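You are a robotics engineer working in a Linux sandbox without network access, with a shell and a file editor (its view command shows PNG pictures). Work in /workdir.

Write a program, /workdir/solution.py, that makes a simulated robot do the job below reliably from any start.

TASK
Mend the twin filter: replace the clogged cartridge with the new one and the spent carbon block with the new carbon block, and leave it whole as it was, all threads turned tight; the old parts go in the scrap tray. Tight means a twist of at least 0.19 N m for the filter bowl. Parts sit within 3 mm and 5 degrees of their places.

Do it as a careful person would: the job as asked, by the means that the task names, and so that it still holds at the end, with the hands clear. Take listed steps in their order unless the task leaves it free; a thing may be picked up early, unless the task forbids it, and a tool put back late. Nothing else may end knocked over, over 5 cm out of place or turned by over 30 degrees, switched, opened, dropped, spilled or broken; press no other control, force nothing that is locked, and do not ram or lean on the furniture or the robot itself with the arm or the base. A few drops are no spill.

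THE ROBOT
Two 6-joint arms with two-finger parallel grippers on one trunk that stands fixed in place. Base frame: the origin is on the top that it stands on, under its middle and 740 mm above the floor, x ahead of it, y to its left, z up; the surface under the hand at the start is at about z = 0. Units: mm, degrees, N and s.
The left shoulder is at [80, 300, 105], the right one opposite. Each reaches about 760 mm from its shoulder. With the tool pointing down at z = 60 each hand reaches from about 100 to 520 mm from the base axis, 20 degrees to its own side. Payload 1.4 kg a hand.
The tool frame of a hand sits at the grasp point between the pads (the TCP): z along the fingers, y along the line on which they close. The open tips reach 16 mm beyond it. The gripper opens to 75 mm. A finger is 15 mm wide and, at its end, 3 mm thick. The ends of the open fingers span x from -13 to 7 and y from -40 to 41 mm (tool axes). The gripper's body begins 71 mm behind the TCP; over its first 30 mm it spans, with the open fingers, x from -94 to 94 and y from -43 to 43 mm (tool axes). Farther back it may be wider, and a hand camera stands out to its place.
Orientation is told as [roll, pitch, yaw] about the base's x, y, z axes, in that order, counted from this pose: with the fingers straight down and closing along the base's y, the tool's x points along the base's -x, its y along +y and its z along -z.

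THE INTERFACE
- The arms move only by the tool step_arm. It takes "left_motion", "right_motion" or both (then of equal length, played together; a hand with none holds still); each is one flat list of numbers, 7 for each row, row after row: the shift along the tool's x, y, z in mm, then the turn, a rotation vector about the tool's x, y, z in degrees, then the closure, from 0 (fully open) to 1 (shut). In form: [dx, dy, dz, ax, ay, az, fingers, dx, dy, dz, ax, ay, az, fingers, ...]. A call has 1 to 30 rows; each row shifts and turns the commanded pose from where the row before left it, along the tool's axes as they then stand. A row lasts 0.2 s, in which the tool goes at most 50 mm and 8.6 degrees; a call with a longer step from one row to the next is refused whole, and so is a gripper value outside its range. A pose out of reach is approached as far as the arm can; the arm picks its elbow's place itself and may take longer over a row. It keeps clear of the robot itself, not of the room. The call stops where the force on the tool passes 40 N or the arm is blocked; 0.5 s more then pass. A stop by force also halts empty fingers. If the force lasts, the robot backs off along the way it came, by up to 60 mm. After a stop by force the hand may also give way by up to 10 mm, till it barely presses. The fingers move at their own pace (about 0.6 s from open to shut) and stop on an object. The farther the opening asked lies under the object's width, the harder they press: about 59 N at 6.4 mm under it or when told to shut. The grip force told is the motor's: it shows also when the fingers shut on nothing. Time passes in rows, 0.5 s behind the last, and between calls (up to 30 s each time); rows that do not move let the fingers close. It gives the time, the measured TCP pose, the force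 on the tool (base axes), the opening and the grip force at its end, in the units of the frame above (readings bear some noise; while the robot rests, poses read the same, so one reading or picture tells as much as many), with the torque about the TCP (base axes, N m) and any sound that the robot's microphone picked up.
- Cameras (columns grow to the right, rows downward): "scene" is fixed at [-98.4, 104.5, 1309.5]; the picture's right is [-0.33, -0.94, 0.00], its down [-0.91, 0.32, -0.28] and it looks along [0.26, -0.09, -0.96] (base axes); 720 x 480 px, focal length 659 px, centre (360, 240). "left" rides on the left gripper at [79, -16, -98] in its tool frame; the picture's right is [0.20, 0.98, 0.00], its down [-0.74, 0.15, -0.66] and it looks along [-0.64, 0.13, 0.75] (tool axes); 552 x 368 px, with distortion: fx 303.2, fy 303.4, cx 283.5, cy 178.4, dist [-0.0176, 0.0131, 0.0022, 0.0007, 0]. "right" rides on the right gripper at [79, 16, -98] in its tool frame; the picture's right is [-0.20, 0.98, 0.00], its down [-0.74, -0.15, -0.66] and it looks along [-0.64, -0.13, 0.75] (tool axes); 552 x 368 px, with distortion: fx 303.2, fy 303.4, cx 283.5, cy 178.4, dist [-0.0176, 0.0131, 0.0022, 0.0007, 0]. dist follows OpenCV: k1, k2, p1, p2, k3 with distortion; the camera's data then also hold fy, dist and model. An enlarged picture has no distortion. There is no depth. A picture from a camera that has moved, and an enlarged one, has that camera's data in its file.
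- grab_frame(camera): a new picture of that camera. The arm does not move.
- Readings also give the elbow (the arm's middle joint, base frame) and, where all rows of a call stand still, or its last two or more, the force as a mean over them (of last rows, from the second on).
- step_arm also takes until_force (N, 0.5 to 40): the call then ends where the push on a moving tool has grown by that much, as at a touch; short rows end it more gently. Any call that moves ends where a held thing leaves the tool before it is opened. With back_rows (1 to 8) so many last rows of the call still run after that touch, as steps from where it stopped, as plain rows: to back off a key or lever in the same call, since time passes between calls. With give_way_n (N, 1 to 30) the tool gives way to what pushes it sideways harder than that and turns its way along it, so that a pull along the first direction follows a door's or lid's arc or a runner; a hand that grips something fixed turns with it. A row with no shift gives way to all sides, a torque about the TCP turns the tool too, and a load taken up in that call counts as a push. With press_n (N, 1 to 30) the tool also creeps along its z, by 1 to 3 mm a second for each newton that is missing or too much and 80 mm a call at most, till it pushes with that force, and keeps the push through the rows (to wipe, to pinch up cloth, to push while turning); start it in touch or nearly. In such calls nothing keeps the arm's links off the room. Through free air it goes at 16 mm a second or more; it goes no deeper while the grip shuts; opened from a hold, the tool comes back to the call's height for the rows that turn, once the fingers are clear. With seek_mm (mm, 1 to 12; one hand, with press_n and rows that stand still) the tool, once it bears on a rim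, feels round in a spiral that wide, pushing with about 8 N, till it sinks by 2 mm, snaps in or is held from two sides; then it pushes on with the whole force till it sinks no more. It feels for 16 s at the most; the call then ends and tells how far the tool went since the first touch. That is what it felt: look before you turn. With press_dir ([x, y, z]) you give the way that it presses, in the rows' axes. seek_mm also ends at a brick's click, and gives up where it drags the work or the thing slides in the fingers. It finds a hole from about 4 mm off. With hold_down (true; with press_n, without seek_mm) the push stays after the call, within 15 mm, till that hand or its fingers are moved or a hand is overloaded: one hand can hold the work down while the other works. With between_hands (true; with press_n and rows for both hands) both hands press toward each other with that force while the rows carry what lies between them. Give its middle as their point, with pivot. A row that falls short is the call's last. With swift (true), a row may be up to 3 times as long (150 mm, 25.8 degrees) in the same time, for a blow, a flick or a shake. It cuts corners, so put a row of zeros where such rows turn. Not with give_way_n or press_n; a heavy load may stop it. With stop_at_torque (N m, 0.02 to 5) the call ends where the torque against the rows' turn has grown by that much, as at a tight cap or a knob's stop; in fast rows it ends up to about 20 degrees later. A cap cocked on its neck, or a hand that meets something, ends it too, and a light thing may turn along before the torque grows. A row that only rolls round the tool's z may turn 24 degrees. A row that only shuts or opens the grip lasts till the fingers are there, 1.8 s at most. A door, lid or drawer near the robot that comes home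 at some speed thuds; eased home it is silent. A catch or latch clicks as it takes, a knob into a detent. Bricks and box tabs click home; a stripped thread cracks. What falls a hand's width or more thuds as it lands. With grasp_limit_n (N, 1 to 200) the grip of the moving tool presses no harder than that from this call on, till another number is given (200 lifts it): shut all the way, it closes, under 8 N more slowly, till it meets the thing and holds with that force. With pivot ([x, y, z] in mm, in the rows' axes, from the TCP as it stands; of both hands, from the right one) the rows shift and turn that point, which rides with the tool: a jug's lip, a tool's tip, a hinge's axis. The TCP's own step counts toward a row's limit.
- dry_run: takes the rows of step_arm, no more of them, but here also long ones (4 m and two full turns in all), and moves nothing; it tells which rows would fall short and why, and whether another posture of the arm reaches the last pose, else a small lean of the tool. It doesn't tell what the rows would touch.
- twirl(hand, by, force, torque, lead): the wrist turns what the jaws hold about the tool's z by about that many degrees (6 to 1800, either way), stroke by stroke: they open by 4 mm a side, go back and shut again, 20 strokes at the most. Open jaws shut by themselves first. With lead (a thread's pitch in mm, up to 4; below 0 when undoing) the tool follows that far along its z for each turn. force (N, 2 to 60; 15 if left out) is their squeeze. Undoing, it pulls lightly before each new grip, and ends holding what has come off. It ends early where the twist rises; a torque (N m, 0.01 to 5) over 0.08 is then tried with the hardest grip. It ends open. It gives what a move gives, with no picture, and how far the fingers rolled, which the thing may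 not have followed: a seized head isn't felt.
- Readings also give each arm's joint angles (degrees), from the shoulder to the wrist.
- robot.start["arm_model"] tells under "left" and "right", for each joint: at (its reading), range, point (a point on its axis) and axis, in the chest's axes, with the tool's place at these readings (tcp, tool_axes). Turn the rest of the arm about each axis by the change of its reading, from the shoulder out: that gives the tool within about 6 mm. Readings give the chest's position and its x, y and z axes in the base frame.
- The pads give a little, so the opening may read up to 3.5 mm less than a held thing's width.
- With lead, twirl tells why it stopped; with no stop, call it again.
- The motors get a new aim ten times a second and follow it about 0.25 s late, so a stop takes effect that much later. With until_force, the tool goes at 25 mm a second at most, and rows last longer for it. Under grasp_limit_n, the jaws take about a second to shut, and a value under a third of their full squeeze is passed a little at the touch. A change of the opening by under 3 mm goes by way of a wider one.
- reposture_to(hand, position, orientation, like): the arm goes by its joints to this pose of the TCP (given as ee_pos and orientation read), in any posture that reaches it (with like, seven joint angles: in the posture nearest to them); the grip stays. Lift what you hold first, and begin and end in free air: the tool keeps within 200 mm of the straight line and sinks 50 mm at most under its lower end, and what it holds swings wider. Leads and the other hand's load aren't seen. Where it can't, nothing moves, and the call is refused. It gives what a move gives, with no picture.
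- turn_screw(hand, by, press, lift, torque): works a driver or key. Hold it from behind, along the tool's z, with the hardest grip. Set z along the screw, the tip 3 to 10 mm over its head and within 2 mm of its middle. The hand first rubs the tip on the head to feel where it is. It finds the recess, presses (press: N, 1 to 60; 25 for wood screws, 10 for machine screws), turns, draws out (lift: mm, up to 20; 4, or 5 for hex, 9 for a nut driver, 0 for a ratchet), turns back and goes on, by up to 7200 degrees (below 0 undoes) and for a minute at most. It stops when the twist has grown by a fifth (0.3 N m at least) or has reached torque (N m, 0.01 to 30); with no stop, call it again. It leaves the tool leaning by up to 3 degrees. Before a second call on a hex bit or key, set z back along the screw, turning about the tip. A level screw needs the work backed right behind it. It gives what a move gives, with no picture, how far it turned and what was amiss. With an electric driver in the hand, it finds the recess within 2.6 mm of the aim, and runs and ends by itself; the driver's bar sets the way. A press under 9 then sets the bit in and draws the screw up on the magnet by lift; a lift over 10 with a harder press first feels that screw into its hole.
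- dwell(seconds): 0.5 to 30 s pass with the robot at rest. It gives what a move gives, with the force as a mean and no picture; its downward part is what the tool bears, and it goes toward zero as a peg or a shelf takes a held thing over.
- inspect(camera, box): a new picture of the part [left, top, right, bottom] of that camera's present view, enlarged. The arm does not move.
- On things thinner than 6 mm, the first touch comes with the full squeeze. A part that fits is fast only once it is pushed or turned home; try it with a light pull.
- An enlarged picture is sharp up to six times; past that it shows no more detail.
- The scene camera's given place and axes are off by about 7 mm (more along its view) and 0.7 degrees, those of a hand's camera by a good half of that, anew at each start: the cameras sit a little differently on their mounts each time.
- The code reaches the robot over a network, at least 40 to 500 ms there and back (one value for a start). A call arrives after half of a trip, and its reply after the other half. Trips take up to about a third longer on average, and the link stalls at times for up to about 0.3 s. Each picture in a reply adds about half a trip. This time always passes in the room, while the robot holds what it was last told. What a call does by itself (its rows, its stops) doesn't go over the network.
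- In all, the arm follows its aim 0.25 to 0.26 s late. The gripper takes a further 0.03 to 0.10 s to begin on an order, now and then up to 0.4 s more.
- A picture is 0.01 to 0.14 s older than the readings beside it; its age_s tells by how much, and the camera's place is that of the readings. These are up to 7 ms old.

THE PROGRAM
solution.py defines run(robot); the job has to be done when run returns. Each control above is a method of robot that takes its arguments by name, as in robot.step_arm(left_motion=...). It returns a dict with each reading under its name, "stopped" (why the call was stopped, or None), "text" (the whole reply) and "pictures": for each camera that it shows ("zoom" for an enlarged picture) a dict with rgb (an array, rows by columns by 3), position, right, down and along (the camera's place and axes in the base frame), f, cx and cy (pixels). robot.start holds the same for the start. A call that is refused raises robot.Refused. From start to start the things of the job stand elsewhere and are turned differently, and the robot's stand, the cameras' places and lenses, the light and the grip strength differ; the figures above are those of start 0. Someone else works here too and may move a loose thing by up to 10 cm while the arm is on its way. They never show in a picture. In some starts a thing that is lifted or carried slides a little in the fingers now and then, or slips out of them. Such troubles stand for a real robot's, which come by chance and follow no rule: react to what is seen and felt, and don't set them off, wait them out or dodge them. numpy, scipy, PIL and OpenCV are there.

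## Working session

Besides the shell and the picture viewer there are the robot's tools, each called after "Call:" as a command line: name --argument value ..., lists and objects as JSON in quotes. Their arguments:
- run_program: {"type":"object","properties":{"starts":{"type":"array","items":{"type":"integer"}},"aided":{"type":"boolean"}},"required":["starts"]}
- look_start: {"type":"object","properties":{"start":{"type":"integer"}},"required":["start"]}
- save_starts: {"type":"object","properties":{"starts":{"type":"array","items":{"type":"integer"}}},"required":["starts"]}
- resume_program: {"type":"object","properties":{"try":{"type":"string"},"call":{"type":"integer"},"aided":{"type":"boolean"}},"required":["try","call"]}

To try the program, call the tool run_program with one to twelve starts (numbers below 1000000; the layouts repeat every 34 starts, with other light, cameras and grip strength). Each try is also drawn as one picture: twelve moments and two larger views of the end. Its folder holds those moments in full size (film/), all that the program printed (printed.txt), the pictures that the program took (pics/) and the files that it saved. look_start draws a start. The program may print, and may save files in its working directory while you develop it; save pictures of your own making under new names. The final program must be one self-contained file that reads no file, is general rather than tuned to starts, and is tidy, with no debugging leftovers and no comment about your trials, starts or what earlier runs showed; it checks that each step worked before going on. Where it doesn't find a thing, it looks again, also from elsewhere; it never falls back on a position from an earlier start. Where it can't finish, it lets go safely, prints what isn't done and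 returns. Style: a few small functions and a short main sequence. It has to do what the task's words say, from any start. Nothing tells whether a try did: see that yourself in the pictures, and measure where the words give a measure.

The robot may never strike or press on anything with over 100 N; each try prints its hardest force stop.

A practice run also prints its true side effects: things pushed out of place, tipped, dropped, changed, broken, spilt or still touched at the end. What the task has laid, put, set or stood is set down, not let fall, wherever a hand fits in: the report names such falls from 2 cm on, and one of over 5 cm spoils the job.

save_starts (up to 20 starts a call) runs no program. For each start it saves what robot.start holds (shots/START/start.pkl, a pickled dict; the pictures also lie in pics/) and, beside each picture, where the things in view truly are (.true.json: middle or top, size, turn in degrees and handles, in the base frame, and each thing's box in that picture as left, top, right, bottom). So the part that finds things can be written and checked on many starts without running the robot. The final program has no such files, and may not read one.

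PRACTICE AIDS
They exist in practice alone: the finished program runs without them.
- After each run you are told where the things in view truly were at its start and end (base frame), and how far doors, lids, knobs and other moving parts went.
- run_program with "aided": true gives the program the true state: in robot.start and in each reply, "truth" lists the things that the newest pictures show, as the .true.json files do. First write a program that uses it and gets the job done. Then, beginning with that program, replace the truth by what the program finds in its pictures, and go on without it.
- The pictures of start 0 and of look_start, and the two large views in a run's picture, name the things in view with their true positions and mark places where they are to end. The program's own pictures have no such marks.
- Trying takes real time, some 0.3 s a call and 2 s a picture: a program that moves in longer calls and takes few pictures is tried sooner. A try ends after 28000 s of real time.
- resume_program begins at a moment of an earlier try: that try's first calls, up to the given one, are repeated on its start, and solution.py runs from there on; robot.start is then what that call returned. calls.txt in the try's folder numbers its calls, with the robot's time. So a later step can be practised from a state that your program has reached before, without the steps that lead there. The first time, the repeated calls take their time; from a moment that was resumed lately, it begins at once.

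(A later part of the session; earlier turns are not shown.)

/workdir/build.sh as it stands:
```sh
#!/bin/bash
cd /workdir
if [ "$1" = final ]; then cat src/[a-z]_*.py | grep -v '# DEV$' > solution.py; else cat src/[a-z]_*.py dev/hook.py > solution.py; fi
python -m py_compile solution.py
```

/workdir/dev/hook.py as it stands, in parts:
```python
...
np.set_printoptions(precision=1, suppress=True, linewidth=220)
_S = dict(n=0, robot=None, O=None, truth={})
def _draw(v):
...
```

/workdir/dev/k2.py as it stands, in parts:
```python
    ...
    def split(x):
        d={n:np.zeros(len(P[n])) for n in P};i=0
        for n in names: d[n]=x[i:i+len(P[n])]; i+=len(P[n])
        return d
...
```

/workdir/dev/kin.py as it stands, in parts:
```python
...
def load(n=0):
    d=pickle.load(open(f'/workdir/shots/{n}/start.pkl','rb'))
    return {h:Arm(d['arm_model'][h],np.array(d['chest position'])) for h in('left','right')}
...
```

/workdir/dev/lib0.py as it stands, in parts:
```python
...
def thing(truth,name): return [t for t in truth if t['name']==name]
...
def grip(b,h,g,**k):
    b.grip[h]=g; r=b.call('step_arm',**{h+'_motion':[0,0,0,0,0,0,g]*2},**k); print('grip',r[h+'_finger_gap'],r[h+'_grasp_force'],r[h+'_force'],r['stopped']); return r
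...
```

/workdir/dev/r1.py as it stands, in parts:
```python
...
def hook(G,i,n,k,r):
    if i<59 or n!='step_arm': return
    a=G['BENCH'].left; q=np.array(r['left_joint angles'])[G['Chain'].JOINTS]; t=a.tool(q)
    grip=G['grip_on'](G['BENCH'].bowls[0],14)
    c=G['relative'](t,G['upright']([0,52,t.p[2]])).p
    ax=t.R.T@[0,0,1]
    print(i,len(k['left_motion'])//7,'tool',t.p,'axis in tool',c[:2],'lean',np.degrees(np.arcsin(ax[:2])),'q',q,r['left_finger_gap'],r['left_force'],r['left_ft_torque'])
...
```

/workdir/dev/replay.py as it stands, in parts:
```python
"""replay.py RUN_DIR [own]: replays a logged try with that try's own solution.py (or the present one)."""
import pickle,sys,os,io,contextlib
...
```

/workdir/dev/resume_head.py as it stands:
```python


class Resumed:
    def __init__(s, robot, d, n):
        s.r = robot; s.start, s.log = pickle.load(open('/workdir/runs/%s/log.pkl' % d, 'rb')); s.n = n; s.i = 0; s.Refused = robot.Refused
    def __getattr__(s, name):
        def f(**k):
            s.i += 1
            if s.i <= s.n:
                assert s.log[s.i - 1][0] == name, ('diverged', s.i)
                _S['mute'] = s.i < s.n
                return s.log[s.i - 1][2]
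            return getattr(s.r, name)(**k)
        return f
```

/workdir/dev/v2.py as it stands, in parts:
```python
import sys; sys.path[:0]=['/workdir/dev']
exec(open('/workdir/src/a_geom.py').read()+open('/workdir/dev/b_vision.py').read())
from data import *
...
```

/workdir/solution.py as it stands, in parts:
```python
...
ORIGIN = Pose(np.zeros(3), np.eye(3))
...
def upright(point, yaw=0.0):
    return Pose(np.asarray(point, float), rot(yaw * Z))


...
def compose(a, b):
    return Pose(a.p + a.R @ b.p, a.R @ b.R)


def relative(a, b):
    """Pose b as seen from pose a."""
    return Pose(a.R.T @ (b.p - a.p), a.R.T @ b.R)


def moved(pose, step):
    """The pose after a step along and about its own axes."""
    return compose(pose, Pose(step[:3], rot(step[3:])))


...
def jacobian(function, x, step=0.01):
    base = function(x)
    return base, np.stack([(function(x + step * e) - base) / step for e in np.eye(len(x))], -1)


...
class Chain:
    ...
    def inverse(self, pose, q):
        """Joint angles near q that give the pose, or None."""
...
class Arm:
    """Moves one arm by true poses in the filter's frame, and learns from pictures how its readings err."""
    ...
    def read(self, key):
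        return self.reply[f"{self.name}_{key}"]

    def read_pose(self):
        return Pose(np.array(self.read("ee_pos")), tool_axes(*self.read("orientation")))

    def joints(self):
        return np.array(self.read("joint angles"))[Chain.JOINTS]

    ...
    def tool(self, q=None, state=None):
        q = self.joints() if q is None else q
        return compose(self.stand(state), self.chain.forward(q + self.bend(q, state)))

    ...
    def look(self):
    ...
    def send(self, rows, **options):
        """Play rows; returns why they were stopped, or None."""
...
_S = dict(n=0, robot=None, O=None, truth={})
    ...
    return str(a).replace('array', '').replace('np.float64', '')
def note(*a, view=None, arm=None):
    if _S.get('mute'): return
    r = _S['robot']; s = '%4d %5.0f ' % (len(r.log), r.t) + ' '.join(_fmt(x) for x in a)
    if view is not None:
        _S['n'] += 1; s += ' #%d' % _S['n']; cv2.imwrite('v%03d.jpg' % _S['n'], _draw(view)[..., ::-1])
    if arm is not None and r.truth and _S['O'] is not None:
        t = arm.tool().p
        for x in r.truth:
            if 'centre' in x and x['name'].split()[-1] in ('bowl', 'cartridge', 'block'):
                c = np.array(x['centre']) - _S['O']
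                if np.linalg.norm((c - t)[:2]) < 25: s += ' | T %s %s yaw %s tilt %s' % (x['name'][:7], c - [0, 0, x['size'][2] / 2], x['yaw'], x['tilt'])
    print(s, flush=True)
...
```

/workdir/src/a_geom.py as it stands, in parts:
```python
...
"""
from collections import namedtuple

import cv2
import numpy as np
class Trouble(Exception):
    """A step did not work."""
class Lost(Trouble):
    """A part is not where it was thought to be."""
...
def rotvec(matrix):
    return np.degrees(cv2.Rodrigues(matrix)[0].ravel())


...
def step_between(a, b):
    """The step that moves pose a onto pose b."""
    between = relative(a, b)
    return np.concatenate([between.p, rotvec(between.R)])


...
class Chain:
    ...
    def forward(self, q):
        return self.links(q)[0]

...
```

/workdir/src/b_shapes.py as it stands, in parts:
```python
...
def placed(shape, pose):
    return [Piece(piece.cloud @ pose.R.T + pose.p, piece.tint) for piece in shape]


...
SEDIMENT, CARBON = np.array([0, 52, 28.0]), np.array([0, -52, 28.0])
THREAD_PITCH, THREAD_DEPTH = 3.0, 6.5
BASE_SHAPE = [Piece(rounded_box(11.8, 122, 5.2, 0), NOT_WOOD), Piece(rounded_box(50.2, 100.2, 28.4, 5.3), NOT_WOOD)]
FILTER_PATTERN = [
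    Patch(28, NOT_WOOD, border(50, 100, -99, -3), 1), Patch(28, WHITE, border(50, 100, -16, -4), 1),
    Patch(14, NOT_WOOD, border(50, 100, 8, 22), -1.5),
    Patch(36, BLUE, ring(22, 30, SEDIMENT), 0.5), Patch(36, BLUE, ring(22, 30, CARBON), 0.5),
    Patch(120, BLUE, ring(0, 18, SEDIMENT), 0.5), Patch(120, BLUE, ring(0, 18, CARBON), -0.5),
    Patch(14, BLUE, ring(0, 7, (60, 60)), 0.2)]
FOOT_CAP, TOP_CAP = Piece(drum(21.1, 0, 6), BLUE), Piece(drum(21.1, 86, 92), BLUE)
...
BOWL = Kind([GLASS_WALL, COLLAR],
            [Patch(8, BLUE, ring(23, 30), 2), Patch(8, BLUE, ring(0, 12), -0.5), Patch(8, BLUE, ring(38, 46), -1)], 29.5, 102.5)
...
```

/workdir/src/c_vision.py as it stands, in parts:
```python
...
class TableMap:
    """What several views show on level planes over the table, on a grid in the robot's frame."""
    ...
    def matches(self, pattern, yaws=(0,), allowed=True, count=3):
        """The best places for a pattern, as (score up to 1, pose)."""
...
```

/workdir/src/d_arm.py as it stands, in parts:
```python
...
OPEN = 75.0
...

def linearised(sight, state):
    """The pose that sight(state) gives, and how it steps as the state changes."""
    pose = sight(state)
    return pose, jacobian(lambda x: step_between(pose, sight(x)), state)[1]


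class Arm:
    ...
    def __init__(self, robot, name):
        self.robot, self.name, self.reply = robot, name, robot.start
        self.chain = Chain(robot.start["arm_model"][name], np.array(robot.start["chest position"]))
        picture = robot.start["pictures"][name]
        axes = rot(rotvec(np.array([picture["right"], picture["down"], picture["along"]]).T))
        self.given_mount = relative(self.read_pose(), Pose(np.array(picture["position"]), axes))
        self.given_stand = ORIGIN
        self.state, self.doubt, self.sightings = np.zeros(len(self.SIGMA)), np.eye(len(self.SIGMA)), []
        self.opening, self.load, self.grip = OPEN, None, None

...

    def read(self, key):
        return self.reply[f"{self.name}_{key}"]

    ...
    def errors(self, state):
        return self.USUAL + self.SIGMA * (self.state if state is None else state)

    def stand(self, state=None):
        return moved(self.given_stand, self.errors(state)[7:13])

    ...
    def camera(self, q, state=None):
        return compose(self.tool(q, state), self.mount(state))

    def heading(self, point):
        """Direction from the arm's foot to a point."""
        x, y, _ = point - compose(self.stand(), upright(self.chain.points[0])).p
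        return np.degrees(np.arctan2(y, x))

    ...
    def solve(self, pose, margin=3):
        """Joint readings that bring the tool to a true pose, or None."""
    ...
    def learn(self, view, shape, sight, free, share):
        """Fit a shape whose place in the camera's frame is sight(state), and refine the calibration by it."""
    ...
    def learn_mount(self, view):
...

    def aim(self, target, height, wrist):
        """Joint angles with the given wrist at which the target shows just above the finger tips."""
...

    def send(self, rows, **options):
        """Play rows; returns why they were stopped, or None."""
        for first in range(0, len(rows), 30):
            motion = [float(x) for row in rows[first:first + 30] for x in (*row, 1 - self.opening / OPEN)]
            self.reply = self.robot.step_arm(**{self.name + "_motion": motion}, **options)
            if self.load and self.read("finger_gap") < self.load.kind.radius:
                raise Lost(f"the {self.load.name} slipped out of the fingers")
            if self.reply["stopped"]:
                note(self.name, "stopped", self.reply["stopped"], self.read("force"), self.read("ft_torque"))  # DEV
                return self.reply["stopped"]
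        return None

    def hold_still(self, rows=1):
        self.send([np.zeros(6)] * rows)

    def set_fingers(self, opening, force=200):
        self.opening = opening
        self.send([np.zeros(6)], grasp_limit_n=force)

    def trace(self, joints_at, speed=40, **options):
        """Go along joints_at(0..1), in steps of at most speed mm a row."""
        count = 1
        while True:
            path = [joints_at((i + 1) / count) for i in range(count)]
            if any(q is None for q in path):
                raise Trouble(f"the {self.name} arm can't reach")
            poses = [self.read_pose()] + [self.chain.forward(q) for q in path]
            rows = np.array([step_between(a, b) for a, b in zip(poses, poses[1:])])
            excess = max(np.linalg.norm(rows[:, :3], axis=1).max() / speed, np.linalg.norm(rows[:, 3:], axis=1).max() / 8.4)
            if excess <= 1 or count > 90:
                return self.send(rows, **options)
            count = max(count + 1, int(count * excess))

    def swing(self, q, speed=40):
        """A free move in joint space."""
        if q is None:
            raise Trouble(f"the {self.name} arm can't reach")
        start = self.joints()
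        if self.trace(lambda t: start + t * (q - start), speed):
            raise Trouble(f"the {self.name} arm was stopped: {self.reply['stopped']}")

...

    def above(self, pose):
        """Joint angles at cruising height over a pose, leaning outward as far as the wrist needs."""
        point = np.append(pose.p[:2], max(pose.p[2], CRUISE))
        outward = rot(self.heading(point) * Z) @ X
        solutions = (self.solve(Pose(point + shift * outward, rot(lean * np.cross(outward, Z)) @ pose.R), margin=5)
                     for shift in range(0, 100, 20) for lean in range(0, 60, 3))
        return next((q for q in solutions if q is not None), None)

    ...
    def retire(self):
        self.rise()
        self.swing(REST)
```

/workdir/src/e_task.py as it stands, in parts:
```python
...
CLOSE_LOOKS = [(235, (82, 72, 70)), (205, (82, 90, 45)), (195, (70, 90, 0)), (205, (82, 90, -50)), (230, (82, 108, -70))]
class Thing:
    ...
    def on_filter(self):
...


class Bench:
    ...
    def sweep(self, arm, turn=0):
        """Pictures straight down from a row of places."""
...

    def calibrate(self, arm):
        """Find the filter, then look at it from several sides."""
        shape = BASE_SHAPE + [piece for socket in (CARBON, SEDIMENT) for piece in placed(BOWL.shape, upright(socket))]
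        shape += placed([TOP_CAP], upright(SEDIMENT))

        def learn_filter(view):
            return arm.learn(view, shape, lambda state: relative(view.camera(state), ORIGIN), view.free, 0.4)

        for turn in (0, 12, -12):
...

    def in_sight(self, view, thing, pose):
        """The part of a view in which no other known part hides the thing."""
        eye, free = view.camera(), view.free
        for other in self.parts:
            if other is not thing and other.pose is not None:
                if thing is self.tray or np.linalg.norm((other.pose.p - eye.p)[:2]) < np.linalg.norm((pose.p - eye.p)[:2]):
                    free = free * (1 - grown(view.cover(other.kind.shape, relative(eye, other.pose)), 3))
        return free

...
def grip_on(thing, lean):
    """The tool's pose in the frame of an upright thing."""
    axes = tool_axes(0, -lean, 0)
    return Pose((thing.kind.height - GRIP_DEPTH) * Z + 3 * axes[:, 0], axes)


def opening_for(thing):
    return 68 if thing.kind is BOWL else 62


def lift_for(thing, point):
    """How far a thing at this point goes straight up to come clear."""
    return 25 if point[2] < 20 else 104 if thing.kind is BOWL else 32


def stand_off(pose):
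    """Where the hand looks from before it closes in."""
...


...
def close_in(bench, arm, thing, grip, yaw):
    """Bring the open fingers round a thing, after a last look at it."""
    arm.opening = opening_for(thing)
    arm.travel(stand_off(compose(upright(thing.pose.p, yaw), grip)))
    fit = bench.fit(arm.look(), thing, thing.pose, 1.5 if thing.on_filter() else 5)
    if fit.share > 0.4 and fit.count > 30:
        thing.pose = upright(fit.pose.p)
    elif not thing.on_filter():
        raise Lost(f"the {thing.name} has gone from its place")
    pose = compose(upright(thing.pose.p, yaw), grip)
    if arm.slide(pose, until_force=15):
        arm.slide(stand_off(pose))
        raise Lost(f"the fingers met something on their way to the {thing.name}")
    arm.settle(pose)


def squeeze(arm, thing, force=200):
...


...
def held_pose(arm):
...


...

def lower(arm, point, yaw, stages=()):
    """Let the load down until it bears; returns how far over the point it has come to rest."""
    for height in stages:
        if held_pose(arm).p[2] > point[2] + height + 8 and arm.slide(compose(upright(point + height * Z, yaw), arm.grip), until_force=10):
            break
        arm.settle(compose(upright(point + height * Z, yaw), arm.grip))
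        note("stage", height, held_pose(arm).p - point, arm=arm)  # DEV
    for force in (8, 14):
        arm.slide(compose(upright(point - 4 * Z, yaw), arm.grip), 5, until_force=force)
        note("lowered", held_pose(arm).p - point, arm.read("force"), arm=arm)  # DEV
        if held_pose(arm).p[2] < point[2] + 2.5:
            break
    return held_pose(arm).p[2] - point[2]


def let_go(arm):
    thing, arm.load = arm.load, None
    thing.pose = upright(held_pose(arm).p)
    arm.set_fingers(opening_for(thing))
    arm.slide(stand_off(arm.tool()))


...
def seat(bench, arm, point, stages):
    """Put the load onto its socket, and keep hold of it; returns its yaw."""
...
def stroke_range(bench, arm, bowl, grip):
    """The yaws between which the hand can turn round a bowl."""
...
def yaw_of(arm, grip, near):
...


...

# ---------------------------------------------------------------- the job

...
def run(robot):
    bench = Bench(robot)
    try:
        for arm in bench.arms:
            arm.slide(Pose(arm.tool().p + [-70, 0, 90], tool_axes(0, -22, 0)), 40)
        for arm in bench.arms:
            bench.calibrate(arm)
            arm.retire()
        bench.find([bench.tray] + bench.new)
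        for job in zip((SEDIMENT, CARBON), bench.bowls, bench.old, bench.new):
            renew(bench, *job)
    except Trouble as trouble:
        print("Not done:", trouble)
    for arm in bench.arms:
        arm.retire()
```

Call:
resume_program --try "013_start0" --call 63 --aided true

```text
start 0: the program ran to its end; ended at 175 s after 53 calls; force stops 0; side effects: none; picture: runs/014_start0/film.png
truly, at the start (base frame, mm): new cartridge middle [203.0, -111.0, 46.0], turned 134.0 degrees; new carbon block middle [190.0, -32.0, 46.0], turned -96.0 degrees; filter bowl middle [310.0, 122.0, 80.0], turned -90.0 degrees; filter bowl middle [310.0, 18.0, 80.0], turned -90.0 degrees; clogged cartridge middle [310.0, 122.0, 74.0], turned -90.0 degrees; spent carbon block middle [310.0, 18.0, 74.0], turned -90.0 degrees; scrap top [288.0, -263.0, 4.0], turned -86.0 degrees; scrap tray middle [288.0, -263.0, 15.0], turned -86.0 degrees; cross screwdriver middle [435.0, 490.0, 15.0], turned -90.0 degrees; twin filter leaflet middle [565.0, -76.0, 133.0], turned -108.0 degrees; bare marble slab middle [300.0, 550.0, 16.0], turned -90.0 degrees; finished plate stand middle [620.0, 610.0, 64.0], turned -90.0 degrees
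truly, at the end (base frame, mm): new cartridge middle [203.0, -111.0, 46.0], turned 134.0 degrees; new carbon block middle [190.0, -32.0, 46.0], turned -96.0 degrees; filter bowl middle [310.0, 122.0, 80.0], turned -90.0 degrees; filter bowl middle [310.0, 18.0, 80.0], turned -90.0 degrees; clogged cartridge middle [310.0, 122.0, 74.0], turned -90.0 degrees; spent carbon block middle [310.0, 18.0, 74.0], turned -90.0 degrees; scrap top [288.0, -263.0, 4.0], turned -86.0 degrees; scrap tray middle [288.0, -263.0, 15.0], turned -86.0 degrees; twin filter leaflet middle [565.0, -76.0, 133.0], turned -108.0 degrees; cross screwdriver middle [435.0, 490.0, 15.0], turned -90.0 degrees; bare marble slab middle [300.0, 550.0, 16.0], turned -90.0 degrees
TRUE new cartridge [-107. -181.   46.] 134.0
TRUE new carbon block [-120. -102.   46.] -96.0
TRUE scrap tray [ -22. -333.   15.] -86.0
  69   111 -3 [-2.7 -0.2] [-2.7  0.3] 54.90 [0.5, -0.2, 0.0] [-0.04, 0.11, 0.1]
  74   118 -6 [-6.3  0.2] [-6.4 -0.5] 54.90 [-0.6, 0.0, 0.2] [0.12, -0.12, 0.19]
  81   127 -9 [-9.1  0.2] [-9.1  0.3] 54.90 [-1.2, 0.1, -0.5] [0.1, -0.11, 0.1]
  85   132 -12 [-10.5  -0.1] [-10.6  -0.1] 54.90 [1.1, 0.4, -0.2] [-0.14, 0.22, 0.03]
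  90   139 -15 [-14.6   0.4] [-14.2   0.1] 54.70 [-1.1, 0.2, 1.2] [0.03, 0.02, 0.06]
  94   144 -19 [-18.3  -0.1] [-19.2  -0.2] 54.30 [-0.2, 0.8, -0.5] [0.01, 0.05, 0.02]
  99   151 0 [-0.   0.5] [-0.   1.1] 54.90 [-0.3, 0.5, -0.2] [-0.11, -0.01, 0.06]
 103   157 2 [2.2 0.3] [1.5 0.2] 54.70 [0.0, 0.7, -0.2] [-0.02, -0.03, 0.01]
 107   162 4 [4.1 0.2] [ 4.1 -0.1] 54.70 [-0.7, 0.0, 0.0] [0.0, -0.08, 0.11]
 111   168 6 [ 6.  -0.1] [6.4 0.4] 54.50 [-0.3, 0.4, 0.1] [-0.05, 0.01, -0.03]
 115   174 8 [ 6.8 -0.1] [6.8 0.1] 54.30 [-0.2, 0.6, 0.2] [-0.16, 0.01, -0.1]
```

```bash
cd /workdir && cp runs/013_start0/solution.py /tmp/s13.py && python - <<'E'
s=open('/tmp/s13.py').read()
s=s.replace("def note(*a, view=None, arm=None):\n","def note(*a, view=None, arm=None):\n    if _S.get('mute'): return\n")
s+=open('dev/resume_head.py').read()+'''
_rev=revolve
def revolve(arm, point, grip, yaw, rise=0.0, **options):
    if len(_S['robot'].log)<81: return _rev(arm, point, grip, yaw, rise, **options)
    rows=np.array(_S['robot'].r.log[81][1]['left_motion']).reshape(-1,7)[:,:6]
    print(rows)
    c=lambda: relative(arm.tool(), upright([0,52,arm.tool().p[2]])).p[:2]
    for i in range(0,12,2):
        arm.send(rows[i:i+2]); note(i,c(),arm.tool().p,arm.joints(),arm.read('finger_gap'), arm.read('force'), arm.read('ft_torque'),arm=arm)
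    arm.look(); arm.robot.grab_frame(camera='scene')
    raise SystemExit
_r2=run
def run(robot):
    try: _r2(Resumed(robot,'013_start0',81))
    except SystemExit: pass
'''
open('solution.py','w').write(s)
E
```

```text
(no output)
```

Call:
resume_program --try "013_start0" --call 81 --aided true

```text
start 0: the program ran to its end; ended at 177 s after 9 calls; force stops 0; side effects: wf bowl sediment is still touched; picture: runs/015_start0/film.png
truly, at the start (base frame, mm): new cartridge middle [203.0, -111.0, 46.0], turned 134.0 degrees; new carbon block middle [190.0, -32.0, 46.0], turned -96.0 degrees; filter bowl middle [310.0, 122.0, 80.0], turned -90.0 degrees; filter bowl middle [310.0, 18.0, 80.0], turned -90.0 degrees; clogged cartridge middle [310.0, 122.0, 74.0], turned -90.0 degrees; spent carbon block middle [310.0, 18.0, 74.0], turned -90.0 degrees; scrap top [288.0, -263.0, 4.0], turned -86.0 degrees; scrap tray middle [288.0, -263.0, 15.0], turned -86.0 degrees; cross screwdriver middle [435.0, 490.0, 15.0], turned -90.0 degrees; twin filter leaflet middle [565.0, -76.0, 133.0], turned -108.0 degrees; bare marble slab middle [300.0, 550.0, 16.0], turned -90.0 degrees; finished plate stand middle [620.0, 610.0, 64.0], turned -90.0 degrees
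truly, at the end (base frame, mm): new cartridge middle [203.0, -111.0, 46.0], turned 134.0 degrees; new carbon block middle [190.0, -32.0, 46.0], turned -96.0 degrees; filter bowl middle [310.0, 123.0, 87.0], turned -33.0 degrees; filter bowl middle [310.0, 18.0, 80.0], turned -90.0 degrees; clogged cartridge middle [310.0, 122.0, 74.0], turned -90.0 degrees; spent carbon block middle [310.0, 18.0, 74.0], turned -90.0 degrees; scrap top [288.0, -263.0, 4.0], turned -86.0 degrees; scrap tray middle [288.0, -263.0, 15.0], turned -86.0 degrees; twin filter leaflet middle [565.0, -76.0, 133.0], turned -108.0 degrees; cross screwdriver middle [435.0, 490.0, 15.0], turned -90.0 degrees; bare marble slab middle [300.0, 550.0, 16.0], turned -90.0 degrees
TRUE new cartridge [-107. -181.   46.] 134.0
TRUE new carbon block [-120. -102.   46.] -96.0
TRUE scrap tray [ -22. -333.   15.] -86.0
  81   158 squeeze 54.90 59.00 [-0.2, 0.3, -0.1]
[[ 2.   1.6 -1.4 -2.3  0.  -8. ]
 [ 0.1 -0.4 -0.3 -2.   0.1 -8. ]
 [ 0.1 -0.4 -0.3 -2.   0.1 -8. ]
 [ 0.1 -0.4 -0.3 -2.   0.1 -8. ]
 [ 0.1 -0.4 -0.3 -2.   0.1 -8. ]
 [ 0.1 -0.4 -0.3 -2.   0.1 -8. ]
 [ 0.1 -0.4 -0.2 -2.   0.1 -8. ]
 [ 0.1 -0.4 -0.2 -2.   0.1 -8. ]
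 [ 0.1 -0.4 -0.2 -2.   0.1 -8. ]
 [ 0.1 -0.4 -0.2 -2.   0.1 -8. ]
 [ 0.1 -0.4 -0.1 -2.   0.1 -8. ]
 [ 0.1 -0.4 -0.1 -2.   0.1 -8. ]]
  82   168 0 [-2.   0.8] [  0.7  54.1 108.3] [ 37.5   4.8 101.8  69.4  75.6 -92.7] 54.90 [3.7, 0.5, 3.6] [0.44, 0.71, -1.55] | T filter  [ 0. 52. 35.] yaw -51.0 tilt 0 | T clogged [ 0. 52. 28.] yaw -90.0 tilt 0
  83   170 2 [-1.5  0.6] [ -0.1  53.6 108.4] [ 37.7   3.7 103.   64.8  76.4 -73.4] 55.10 [1.8, 0.3, 1.7] [0.35, 0.29, -0.96] | T filter  [ 0. 52. 35.] yaw -51.0 tilt 0 | T clogged [ 0. 52. 28.] yaw -90.0 tilt 0
  84   171 4 [ 1.7 -0. ] [ -0.2  50.2 108.2] [ 37.9   2.9 104.   60.8  77.5 -58.2] 55.70 [1.9, 0.8, 2.4] [0.15, 0.35, -1.21] | T filter  [ 0. 52. 35.] yaw -51.0 tilt 0 | T clogged [ 0. 52. 28.] yaw -90.0 tilt 0
  85   172 6 [ 3.2 -0.1] [  0.7  48.8 108.6] [ 37.7   2.2 104.8  57.5  79.5 -43. ] 54.70 [3.2, 0.4, 1.9] [0.16, 0.56, -1.58] | T filter  [ 0. 52. 35.] yaw -51.0 tilt 0 | T clogged [ 0. 52. 28.] yaw -90.0 tilt 0
  86   174 8 [14.1 -0.5] [  8.6  40.  108.2] [ 37.7   1.9 105.6  51.8  84.  -19.7] 51.30 [-1.9, -2.1, -4.6] [0.22, -0.39, -0.14] | T filter  [ 0. 52. 35.] yaw -51.0 tilt 0 | T clogged [ 0. 52. 28.] yaw -90.0 tilt 0
  87   175 10 [14.2 -0.7] [ 12.2  43.4 110.5] [ 36.8   1.5 105.6  51.1  88.4  -2.8] 51.30 [2.6, -2.6, 0.1] [-0.01, -0.11, -0.02] | T filter  [ 0. 53. 36.] yaw -33.0 tilt 1 | T clogged [ 0. 52. 28.] yaw -90.0 tilt 0
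```

```bash
cd /workdir && ./build.sh && cat > dev/lag.py <<'E'
import pickle,sys
exec(open('solution.py').read().split('import pickle, time')[0])
np.set_printoptions(precision=1,suppress=True,linewidth=200)
from scipy.optimize import least_squares
def data(d,name,upto=999):
    start,log=pickle.load(open(d+'/log.pkl','rb'))
    class R: pass
    R.start=start; arm=Arm(R,name); P0=arm.read_pose(); q0=arm.joints()
    C=ORIGIN; out=[]
    for i,(n,k,r) in enumerate(log[:upto]):
        if n!='step_arm' or name+'_motion' not in k: continue
        if r['stopped']: break
        rows=np.array(k[name+'_motion']).reshape(-1,7)[:,:6]; path=[C]
        for row in rows: C=moved(C,row); path.append(C)
        arm.reply=r; out.append((i+1,path,arm.read_pose(),arm.joints(),arm.read('grasp_force')>5))
    return arm,P0,q0,out
if __name__=='__main__':
  for name in('left','right'):
    arm,P0,q0,out=data(sys.argv[1],name)
    ch=arm.chain
    def errs(x):
        C0=moved(P0,x); return np.array([ch.inverse(P,q)-ch.inverse(compose(C0,path[-1]),q) for i,path,P,q,g in out if not g])
    r=least_squares(lambda x:(errs(x)).ravel(),np.zeros(6),diff_step=None,x_scale=1,jac=lambda x:jacobian(lambda x:errs(x).ravel(),x,0.3)[1]); print(name,'cmd0',r.x,moved(P0,r.x).p)
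    C0=moved(P0,r.x)
    for i,path,P,q,g in out:
        qc=ch.inverse(compose(C0,path[-1]),q); qp=ch.inverse(compose(C0,path[max(-3,-len(path))]),q)
        print(i,int(g),'q',q,'err',ch.inverse(P,q)-qc,'dir',qc-qp,'cart',P.p-compose(C0,path[-1]).p)
E
python dev/lag.py runs/013_start0
```

```text
left cmd0 [ 1.5  1.1  0.1 -0.1  0.1 -0.2] [396.7 297.8 103.7]
1 0 q [ 0.7 -9.7 97.8 70.1 90.2  0.7] err [ 0.1  0.1 -0.4  0.4 -0.2 -0.1] dir [  0.3 -22.6  10.5  -3.4   0.4   0.2] cart [-0.3 -0.9  1.5]
3 0 q [ 0.8 -6.4 84.7 79.6 90.2  0.7] err [ 0.2  0.1  0.  -0.2 -0.2 -0.1] dir [  0.    3.4 -13.5  10.1   0.1   0.1] cart [ 0.9 -1.5 -0.2]
4 0 q [-11.9 -22.9  98.8  82.1  59.2 105. ] err [ 0.3  0.2 -0.1 -0.2  0.  -0. ] dir [-1.7 -2.2  1.9  0.3 -4.1 13.9] cart [ 0.9 -1.1 -0.1]
5 0 q [-12.  -22.9  98.8  82.1  59.2 104.9] err [ 0.2  0.3 -0.1 -0.1 -0.  -0.2] dir [0. 0. 0. 0. 0. 0.] cart [ 0.9 -0.8 -0.2]
7 0 q [ 11.3 -22.9  98.9  82.2  59.1 105.1] err [-0.6  0.3 -0.2  0.1  0.1 -0.3] dir [16.1 -0.   0.1 -0.2 -0.1  0.2] cart [ 2.5  2.2 -0.6]
8 0 q [ 11.5 -22.9  98.9  82.2  59.2 105. ] err [-0.5  0.3 -0.1  0.3  0.  -0.5] dir [0. 0. 0. 0. 0. 0.] cart [ 1.6  1.7 -0.9]
10 0 q [ 35.7 -23.3  99.2  81.   59.6 106.3] err [-0.   0.   0.1 -0.6  0.5  0.7] dir [15.8 -0.   0.  -0.2 -0.   0.1] cart [ 3.  -0.6 -0.8]
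11 0 q [ 35.6 -23.3  99.2  81.2  59.6 106. ] err [-0.  -0.   0.2 -0.5  0.4  0.5] dir [0. 0. 0. 0. 0. 0.] cart [ 2.3 -0.3 -1. ]
13 0 q [30.  -1.8 85.7 81.9 71.6 69.7] err [ 0.2 -0.2  0.5 -0.4 -0.2 -0.1] dir [ -3.   10.8  -6.9   0.3   6.3 -17.9] cart [-1.2 -1.2 -0.9]
14 0 q [29.9 -1.8 85.7 81.9 71.5 69.7] err [ 0.2 -0.2  0.4 -0.4 -0.2 -0. ] dir [0. 0. 0. 0. 0. 0.] cart [-1.  -1.1 -0.8]
16 0 q [48.1  1.9 83.1 82.4 89.8 45.1] err [-0.2 -0.2  0.1  0.1 -0.3  0. ] dir [ 6.2  1.2 -0.8  0.   6.1 -8.2] cart [-0.1  0.9  0.7]
17 0 q [48.1  1.9 83.1 82.5 89.8 45.1] err [-0.3 -0.1  0.   0.1 -0.3  0.1] dir [0. 0. 0. 0. 0. 0.] cart [-0.1  0.8  0.7]
19 0 q [ 46.4 -16.6  97.3  69.9  90.4   0. ] err [ 0.1  0.3 -0.2  0.   0.1  0.2] dir [ -0.7  -6.3   4.8  -4.2   0.  -15.1] cart [ 0.6 -0.7 -0.5]
20 0 q [ 46.4 -16.6  97.3  69.9  90.4  -0.1] err [ 0.   0.3 -0.2  0.   0.1  0.1] dir [0. 0. 0. 0. 0. 0.] cart [ 0.6 -0.7 -0.5]
22 0 q [ 45.1  -2.7  88.1  81.4  89.8 -50.1] err [ 0.1 -0.5  0.6 -0.6 -0.2 -0.1] dir [ -0.4   4.2  -2.8   3.4  -0.1 -14.3] cart [-0.7 -0.9 -0.3]
23 0 q [ 45.   -2.7  88.   81.4  89.8 -50.1] err [ 0.  -0.4  0.5 -0.6 -0.2 -0. ] dir [0. 0. 0. 0. 0. 0.] cart [-0.2 -0.5 -0.2]
25 0 q [ 62.   -7.   91.6  82.6 107.7 -69.9] err [-0.2  0.1 -0.1  0.  -0.3  0.1] dir [ 6.9 -2.   1.7  0.2  7.2 -8. ] cart [ 0.4  0.2 -0.7]
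26 0 q [ 61.9  -7.   91.6  82.6 107.7 -69.9] err [-0.3  0.1 -0.  -0.  -0.4  0.1] dir [0. 0. 0. 0. 0. 0.] cart [ 0.5  0.2 -0.8]
28 0 q [-6.7 -8.  84.9 72.1 89.9 -0.7] err [ 0.1  0.1  0.2  0.1 -0.2 -0.6] dir [-8.1 -0.1 -0.8 -1.2 -2.1  8.2] cart [-0.7 -0.5 -1.8]
58 0 q [36.4 -1.8 78.8 81.  88.9 -1.8] err [-0.2 -0.1  0.3 -0.4 -0.2  0. ] dir [14.4  2.1 -2.   3.1 -0.4 -0.6] cart [ 0.6 -0.1 -0.4]
59 0 q [36.8 -4.1 99.6 66.3 88.8 -2.2] err [-0.2  0.2 -0.4  0.2  0.  -0. ] dir [  0.3  -1.8  14.4 -10.2  -0.1  -0.3] cart [1.  0.5 0.5]
60 0 q [36.8 -4.  99.8 66.3 88.8 -2.2] err [-0.2  0.3 -0.3  0.2  0.   0. ] dir [0. 0. 0. 0. 0. 0.] cart [0.8 0.5 0. ]
62 0 q [ 37.2   0.6 107.7  52.8  88.8  -2.2] err [-0.1 -0.3 -0.2  0.1  0.1 -0.4] dir [ 0.2  2.4  2.7 -5.3 -0.   0.1] cart [0.8 0.6 2.2]
63 0 q [ 37.3   1.  107.8  52.5  88.8  -1.8] err [-0.  -0.3 -0.1 -0.1  0.1 -0.4] dir [-0.1  0.5 -0.1  0.1 -0.1  0.4] cart [ 1.  -0.1  1.7]
64 0 q [  37.3    5.9  102.2   70.1   74.8 -101.9] err [ 0.2 -0.1  0.  -0.1 -0.1  0.1] dir [  0.    1.2  -1.3   4.2   0.1 -17.2] cart [-0.4 -1.1  0.6]
65 1 q [  37.3    5.8  102.3   70.4   75.  -101.8] err [ 0.2 -0.1 -0.   0.3  0.1  0.2] dir [0. 0. 0. 0. 0. 0.] cart [-1.5  0.3  0.4]
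66 1 q [ 36.9   5.5 102.4  70.3 102.6  97.7] err [-0.2 -0.2  0.5  0.3  0.1 -0.5] dir [ 0.   1.2 -1.3  4.3 -0.1 17.1] cart [-2.   3.3 -1.1]
67 0 q [ 36.9   5.5 102.4  70.2 102.6  97.7] err [-0.1 -0.3  0.5  0.1  0.2 -0.5] dir [0. 0. 0. 0. 0. 0.] cart [-1.7  2.9 -1. ]
68 0 q [  37.5    5.8  101.5   70.2   74.7 -101.7] err [ 0.3 -0.2  0.1 -0.1 -0.1  0.1] dir [  0.    1.2  -1.3   4.3   0.1 -17.2] cart [-1.4 -1.   0.3]
69 1 q [  37.3    6.   101.4   71.4   74.7 -101.7] err [ 0.   0.2 -0.1  1.3 -0.   0.1] dir [0. 0. 0. 0. 0. 0.] cart [-4.2  3.  -0.8]
70 1 q [ 37.1   5.4 101.8  70.9 103.4  97.7] err [-0.2 -0.1  0.   1.5  0.8 -0.7] dir [ 0.   1.2 -1.3  4.3 -0.1 17.1] cart [-3.6  7.  -0.3]
71 0 q [ 37.3   5.5 101.3  70.2 103.   98.2] err [ 0.1  0.1 -0.4  0.7  0.4 -0.1] dir [0. 0. 0. 0. 0. 0.] cart [-0.9  1.5  1.1]
72 0 q [  37.3    5.9  101.5   70.3   74.7 -102. ] err [ 0.3  0.2 -0.4  0.1 -0.   0.3] dir [  0.    1.1  -1.3   4.1   0.1 -16.5] cart [-0.3 -2.   0.5]
73 1 q [  37.1    5.9  101.6   71.3   74.7 -102.2] err [ 0.1  0.4 -0.4  1.2  0.   0.1] dir [0. 0. 0. 0. 0. 0.] cart [-3.2  1.7 -0.6]
74 1 q [ 37.    5.4 101.7  71.  103.   97.8] err [-0.2  0.1  0.1  1.   0.4 -0.6] dir [ 0.   1.2 -1.3  4.3 -0.1 17.1] cart [-3.1  5.1 -1.8]
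75 0 q [ 37.1   5.4 101.8  70.1 103.1  98.2] err [ 0.   0.1  0.2  0.1  0.6 -0.1] dir [0. 0. 0. 0. 0. 0.] cart [-0.4  2.3 -1.7]
76 0 q [  37.2    5.4  100.9   70.8   74.4 -102.2] err [ 0.2 -0.1  0.  -0.3 -0.   0.1] dir [  0.    1.2  -1.3   4.3   0.1 -17.2] cart [ 0.4 -1.3  0.5]
77 1 q [  37.2    5.5  101.1   71.9   74.6 -102. ] err [0.2 0.  0.1 0.8 0.2 0.1] dir [0. 0. 0. 0. 0. 0.] cart [-3.3  2.3 -0.8]
78 1 q [ 37.3   5.7 100.6  72.1 103.4  97.9] err [ 0.2  0.1 -0.2  1.5  1.  -0.4] dir [ 0.   1.2 -1.3  4.3 -0.1 17.1] cart [-3.3  5.  -0.3]
79 0 q [ 37.2   5.9 100.3  71.9 102.6  98. ] err [ 0.   0.4 -0.6  1.3  0.2 -0.3] dir [0. 0. 0. 0. 0. 0.] cart [-2.2  2.2  0.2]
80 0 q [  37.4    5.3  101.1   70.4   74.7 -101.6] err [ 0.4  0.2 -0.4  0.4 -0.1  0.3] dir [  0.    1.2  -1.3   4.3   0.1 -17.2] cart [-1.3 -1.8  0.7]
81 1 q [  37.5    5.3  101.3   71.4   75.1 -101.4] err [ 0.4  0.1 -0.1  1.3  0.3  0.5] dir [0. 0. 0. 0. 0. 0.] cart [-5.1  2.2 -0.6]
82 1 q [ 37.1   1.8 104.8  45.8  88.1  -2.8] err [ 0.3  1.  -1.6 -7.1 -0.2 -0.6] dir [ 0.  -0.2  0.2 -0.6  4.  16.2] cart [ 28.  -23.7  10. ]
right cmd0 [ 2.2 -1.1  0.8 -0.   0.2  0.2] [ 395.9 -298.2  118.1]
2 0 q [ 0.2 -9.  93.7 73.3 89.8  0.3] err [-0.2 -0.2 -0.1  0.  -0.4 -0.3] dir [  0.3 -22.2  10.3  -3.8   0.3   0.1] cart [-0.1  0.1  1.4]
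29 0 q [ 0.5 -6.5 84.8 79.8 89.9  0.3] err [ 0.1 -0.2  0.2 -0.2 -0.2 -0.2] dir [-0.   2.4 -9.2  6.8 -0.  -0. ] cart [-0.2  0.9 -0.2]
30 0 q [  4.9 -22.3  98.3  81.8  90.2 104.9] err [-0.3  0.5 -0.4 -0.4 -0.1 -0.6] dir [ 0.8 -2.7  2.4  0.4  0.  17.5] cart [ 3.1 -0.3  1. ]
31 0 q [  4.9 -22.5  98.5  81.8  90.1 104.9] err [-0.2  0.2 -0.2 -0.5 -0.2 -0.5] dir [0. 0. 0. 0. 0. 0.] cart [2.5 0.1 1. ]
33 0 q [ -4.6 -23.1  99.   82.4  59.5 105.2] err [ 0.4  0.3 -0.3  0.   0.3 -0.1] dir [ -5.   -0.3   0.3   0.  -15.5   0. ] cart [ 0.4  0.7 -0.2]
34 0 q [ -4.8 -23.1  99.   82.4  59.5 105.2] err [ 0.1  0.2 -0.3  0.1  0.3 -0.2] dir [0. 0. 0. 0. 0. 0.] cart [ 0.4 -0.2  0.2]
36 0 q [ 20.  -23.2  99.3  81.7  58.9 105.5] err [ 0.1 -0.   0.1 -0.2  0.2  0.3] dir [16.6  0.1 -0.1 -0.4 -0.3 -0.1] cart [ 0.6 -0.1 -0.4]
37 0 q [ 20.  -23.2  99.2  81.7  58.9 105.5] err [ 0.  -0.   0.1 -0.2  0.2  0.2] dir [0. 0. 0. 0. 0. 0.] cart [ 0.7 -0.2 -0.5]
39 0 q [ 43.7 -23.   99.1  81.8  58.8 104.9] err [-0.2  0.   0.2 -0.4  0.   0.1] dir [16.   0.1 -0.1  0.2  0.1 -0.3] cart [ 2.   0.6 -0.5]
40 0 q [ 43.7 -23.   99.1  81.8  58.8 104.8] err [-0.3  0.   0.2 -0.4 -0.   0.1] dir [0. 0. 0. 0. 0. 0.] cart [ 2.   0.5 -0.5]
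42 0 q [44.9 18.2 64.1 81.8 71.9 69.9] err [-0.  -0.3  0.4 -0.4 -0.1  0. ] dir [  0.4  16.6 -14.   -0.    5.3 -13.9] cart [ 0.1  0.1 -0.1]
43 0 q [44.8 18.2 64.  81.8 71.9 70. ] err [-0.1 -0.3  0.4 -0.5 -0.1  0. ] dir [0. 0. 0. 0. 0. 0.] cart [0.3 0.1 0.3]
45 0 q [60.4 18.8 63.6 82.6 89.8 44.9] err [-0.2  0.  -0.3  0.1 -0.2 -0. ] dir [ 5.2  0.1  0.1  0.1  6.  -8.3] cart [0.8 0.1 1.1]
46 0 q [60.4 18.8 63.6 82.6 89.7 45. ] err [-0.2  0.1 -0.4  0.2 -0.2 -0. ] dir [0. 0. 0. 0. 0. 0.] cart [0.7 0.2 1. ]
48 0 q [59.8  2.5 86.6 70.  90.4 -0.3] err [ 0.2  0.3 -0.3  0.2  0.2 -0.2] dir [ -0.3  -5.5   7.6  -4.2   0.1 -15. ] cart [-0.   0.9 -0.4]
49 0 q [59.8  2.5 86.6 70.1 90.3 -0.2] err [ 0.2  0.3 -0.3  0.1  0.1 -0.2] dir [0. 0. 0. 0. 0. 0.] cart [-0.   0.9 -0.5]
51 0 q [ 56.7  15.2  68.9  81.4  90.1 -49.6] err [ 0.3 -0.4  0.4 -0.4  0.3  0.3] dir [ -1.1   4.5  -6.1   3.9  -0.1 -16.6] cart [-0.9  0.3  1. ]
52 0 q [ 56.7  15.2  68.9  81.4  90.1 -49.6] err [ 0.2 -0.4  0.4 -0.4  0.1  0.2] dir [0. 0. 0. 0. 0. 0.] cart [-1.   0.4  1. ]
54 0 q [ 69.2  14.4  70.4  82.5 107.8 -70.1] err [-0.   0.5 -0.4  0.2 -0.   0.2] dir [ 5.1 -0.7  0.9  0.2  7.1 -8.2] cart [ 0.4  1.1 -0.9]
55 0 q [ 69.1  14.4  70.4  82.5 107.7 -70.1] err [-0.1  0.5 -0.5  0.2 -0.1  0.2] dir [0. 0. 0. 0. 0. 0.] cart [ 0.6  1.  -1.2]
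57 0 q [-7.2 -7.3 84.3 72.  89.5 -0.8] err [ 0.1  0.7 -0.6  0.1  0.  -0.4] dir [-8.5 -2.4  1.6 -1.2 -2.   7.8] cart [ 2.5 -0.  -0.1]
```

```bash
cd /workdir && python - <<'E'
def sub(f,a,b):
    s=open(f).read(); assert s.count(a)==1,(f,a,s.count(a)); open(f,'w').write(s.replace(a,b))
def cut(f,a,b,new):
    s=open(f).read(); i=s.index(a); j=s.index(b,i) if b else len(s); open(f,'w').write(s[:i]+new+s[j:])
f='src/d_arm.py'
sub(f,"self.opening, self.load, self.grip = OPEN, None, None","self.command, self.opening, self.load, self.grip = self.read_pose(), OPEN, None, None")
sub(f,'''def linearised(sight''','''def rows_needed(a, b, speed, turn):
    step = step_between(a, b)
    return max(np.linalg.norm(step[:3]) / speed, np.linalg.norm(step[3:]) / turn)


def linearised(sight''')
cut(f,"    def send(self","    def above(self",'''    def send(self, rows, **options):
        """Play rows, keeping track of the commanded pose; returns why they were stopped, or None."""
        for first in range(0, len(rows), 30):
            motion = [float(x) for row in rows[first:first + 30] for x in (*row, 1 - self.opening / OPEN)]
            self.reply = self.robot.step_arm(**{self.name + "_motion": motion}, **options)
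            stop = self.reply["stopped"]
            self.command = self.read_pose() if stop else reduce(moved, rows[first:first + 30], self.command)
            if self.load and self.read("finger_gap") < self.load.kind.radius:
                raise Lost(f"the {self.load.name} slipped out of the fingers")
            if stop:
                note(self.name, "stopped", stop[:90], self.read("force"), self.read("ft_torque"))  # DEV
                return stop
        return None

    def hold_still(self):
        self.send([np.zeros(6)])

    def set_fingers(self, opening, force=200):
        self.opening = opening
        self.send([np.zeros(6)], grasp_limit_n=force)

    def trace(self, joints_at, speed=40, turn=8, lead=False, **options):
        """Go along joints_at(0..1) at so many mm and degrees a row; with lead, the command stays as far ahead as it is."""
        count, excess = 1, np.inf
        while excess > 1 and count < 90:
            path = [joints_at(t) for t in np.linspace(0, 1, count + 1)]
            if any(q is None for q in path):
                raise Trouble(f"the {self.name} arm can't reach")
            path = [self.chain.forward(q) for q in path]
            excess = max(rows_needed(a, b, speed, turn) for a, b in zip(path, path[1:]))
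            count = max(count + 1, int(count * excess))
        poses = [self.read_pose() if lead else self.command]
        for pose in path[1:]:
            start, parts = poses[-1], int(rows_needed(poses[-1], pose, 49, 8.5)) + 1
            poses += [moved(start, step_between(start, pose) * (k + 1) / parts) for k in range(parts)]
        return self.send([step_between(a, b) for a, b in zip(poses, poses[1:])], **options)

    def unhindered(self, stop):
        if stop:
            raise Trouble(f"the {self.name} arm was {stop}")

    def swing(self, q, speed=40):
        """A move through free air in joint space."""
        start = self.joints()
        self.unhindered(self.trace(lambda t: None if q is None else start + t * (q - start), speed))
        note("swing", step_between(self.command, self.read_pose())) if VERBOSE else 0  # DEV
        self.command = moved(self.command, 0.15 * step_between(self.command, self.read_pose()))

    def slide(self, pose, speed=15, **options):
        """A straight move of the tool; returns why it was stopped, or None."""
        start = self.tool()
        step = step_between(start, pose)
        return self.trace(lambda t: self.solve(moved(start, t * step), margin=-5), speed, **options)

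    def settle(self, pose):
        """Push the command on until the soft joints have really got to a nearby pose."""
        for _ in range(3):
            miss = step_between(self.tool(), pose)
            if np.linalg.norm(miss[:3]) < 1 and np.linalg.norm(miss[3:]) < 0.6:
                break
            self.unhindered(self.slide(pose, lead=True))

''')
sub('src/a_geom.py',"from collections import namedtuple\n","from collections import namedtuple\nfrom functools import reduce\n")
sub('dev/hook.py',"_S = dict(","VERBOSE = False\n_S = dict(")
f='src/e_task.py'
cut(f,"    def calibrate(self","    def in_sight",'''    def calibrate(self, arm, hint):
        """Find the filter, unless the other arm's stand gives a hint; then look at it from several sides."""
        shape = BASE_SHAPE + [piece for socket in (CARBON, SEDIMENT) for piece in placed(BOWL.shape, upright(socket))]
        shape += placed([TOP_CAP], upright(SEDIMENT))

        def learn_filter(view):
            return arm.learn(view, shape, lambda state: relative(view.camera(state), ORIGIN), view.free, 0.4)

        for turn in (0, 12, -12):
            arm.forget()
            views = self.sweep(arm, turn)
            for view in views:
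                arm.learn_mount(view)
            if hint is None:
                score, pose = TableMap(views, ORIGIN).matches(FILTER_PATTERN, range(0, 360, 4), count=1)[0]
                note("filter", score, pose.p, rotvec(pose.R))  # DEV
            arm.given_stand = hint or relative(pose, ORIGIN)
            good = 0
            for height, wrist in CLOSE_LOOKS:
                arm.swing(arm.aim(40 * Z, height, wrist), 48)
                views.append(arm.look())
                good += learn_filter(views[-1])
                arm.learn_mount(views[-1])
            good += sum(learn_filter(view) for view in views[:-len(CLOSE_LOOKS)])
            if good > 3:
                note(arm.name, "errors", arm.errors(None))  # DEV
                self.views += views
                return
        raise Trouble(f"the {arm.name} camera did not make out the filter")

''')
sub('src/d_arm.py','''        self.given_stand = ORIGIN
        self.state, self.doubt, self.sightings = np.zeros(len(self.SIGMA)), np.eye(len(self.SIGMA)), []
''','''        self.forget()
''')
sub('src/d_arm.py','''    def read(self, key):''','''    def forget(self):
        self.given_stand, self.sightings = ORIGIN, []
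        self.state, self.doubt = np.zeros(len(self.SIGMA)), np.eye(len(self.SIGMA))

    def read(self, key):''')
sub(f,"* Z + 3 * axes[:, 0], axes)","* Z + 6 * axes[:, 0], axes)")
sub(f,"return 68 if thing.kind is BOWL else 62","return OPEN if thing.kind is BOWL else 62")
cut(f,"    fit = bench.fit(arm.look(), thing, thing.pose, 1.5 if","    pose = compose(upright(thing.pose.p, yaw), grip)",'''    if not thing.on_filter():
        fit = bench.fit(arm.look(), thing, thing.pose, 5)
        if fit.share < 0.4 or fit.count < 30:
            raise Lost(f"the {thing.name} has gone from its place")
        thing.pose = upright(fit.pose.p)
''')
cut(f,"def lower(arm","def let_go",'''def lower(arm, point, yaw, stages):
    """Let the load down until it bears, setting it right at some heights; returns how far over the point it rests."""
    for height in stages:
        pose = compose(upright(point + height * Z, yaw), arm.grip)
        if arm.slide(pose, lead=True, until_force=10):
            break
        arm.settle(pose)
        note("stage", height, held_pose(arm).p - point, arm=arm)  # DEV
    for force in (8, 14):
        arm.slide(compose(upright(point - 4 * Z, yaw), arm.grip), 5, lead=True, until_force=force)
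        note("lowered", held_pose(arm).p - point, arm.read("force"), arm=arm)  # DEV
        if held_pose(arm).p[2] < point[2] + 2.5:
            break
    return held_pose(arm).p[2] - point[2]


''')
cut(f,"def revolve(arm","# ---------------------------------------------------------------- the job",'''def revolve(arm, point, grip, yaw, pitch=0.0, **options):
    """Turn the hand to a yaw, along a screw line round the upright through a point; returns how far it got and any stop."""
    start = yaw_of(arm, grip, arm.heading(point))
    turn = yaw - start
    stop = arm.trace(lambda t: arm.solve(compose(upright(point + t * turn / 360 * pitch * Z, start + t * turn), grip), margin=-5), **options)
    turned = yaw_of(arm, grip, arm.heading(point)) - start
    note("revolved", turned, step_between(arm.command, arm.read_pose())[:3], arm.read("force"), arm.read("ft_torque"), arm=arm)  # DEV
    return turned, stop


def unscrew(bench, arm, bowl, grip, lift_yaw):
    """Undo a bowl stroke by stroke until a light pull brings it up."""
    low, high = stroke_range(bench, arm, bowl, grip)
    close_in(bench, arm, bowl, grip, lift_yaw)
    point, total = bowl.pose.p, 0
    for _ in range(20):
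        revolve(arm, point, grip, low)
        squeeze(arm, bowl)
        held = relative(upright(point), arm.tool())
        turned, stop = revolve(arm, point + 1.5 * Z, grip, high, THREAD_PITCH, stop_at_torque=1.0)
        total += turned
        point = bowl.pose.p + min(total / 360 * THREAD_PITCH, THREAD_DEPTH) * Z
        if total > 600 or stop:
            yaw = yaw_of(arm, grip, arm.heading(point))
            arm.slide(compose(upright(point + 14 * Z, yaw), grip), 4, until_force=10)
            note("pull", arm.tool().p[2] - grip.p[2] - point[2], arm.read("force"), arm=arm)  # DEV
            if arm.tool().p[2] - grip.p[2] > point[2] + 10:
                arm.load, arm.grip, bowl.pose = bowl, grip, None
                revolve(arm, point + 14 * Z, grip, lift_yaw)
                arm.slide(compose(upright(point + (lift_for(bowl, point) - THREAD_DEPTH) * Z, lift_yaw), grip))
                return
        arm.set_fingers(OPEN)
    raise Trouble(f"the {bowl.name} does not come off")


def screw_on(bench, arm, socket):
    """Put the held bowl over its socket and turn it until the thread is tight."""
    bowl = arm.load
    seat(bench, arm, socket + THREAD_DEPTH * Z, [92, 72])
    point, grip, arm.load = socket + THREAD_DEPTH * Z, arm.grip, None
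    bowl.pose = upright(socket)
    low, high = stroke_range(bench, arm, bowl, grip)
    total = 0
    for _ in range(12):
        turned, stop = revolve(arm, point - Z, grip, low, THREAD_PITCH, turn=8 if total < 500 else 4, stop_at_torque=0.45)
        total -= turned
        point = socket + max(THREAD_DEPTH - total / 360 * THREAD_PITCH, 0) * Z
        arm.set_fingers(OPEN)
        if stop and total > 600:
            arm.slide(stand_off(arm.tool()))
            return
        revolve(arm, point, grip, high)
        squeeze(arm, bowl, 35)
    raise Trouble(f"the {bowl.name} does not get tight")


''')
sub(f,'''        for arm in bench.arms:
            bench.calibrate(arm)
            arm.retire()
''','''        for arm in bench.arms:
            bench.calibrate(arm, bench.left.stand() if arm is bench.right else None)
            arm.retire()
''')
sub(f,"    except Trouble as trouble:","    except (Trouble, robot.Refused) as trouble:")
E
./build.sh
```

```text
(no output)
```

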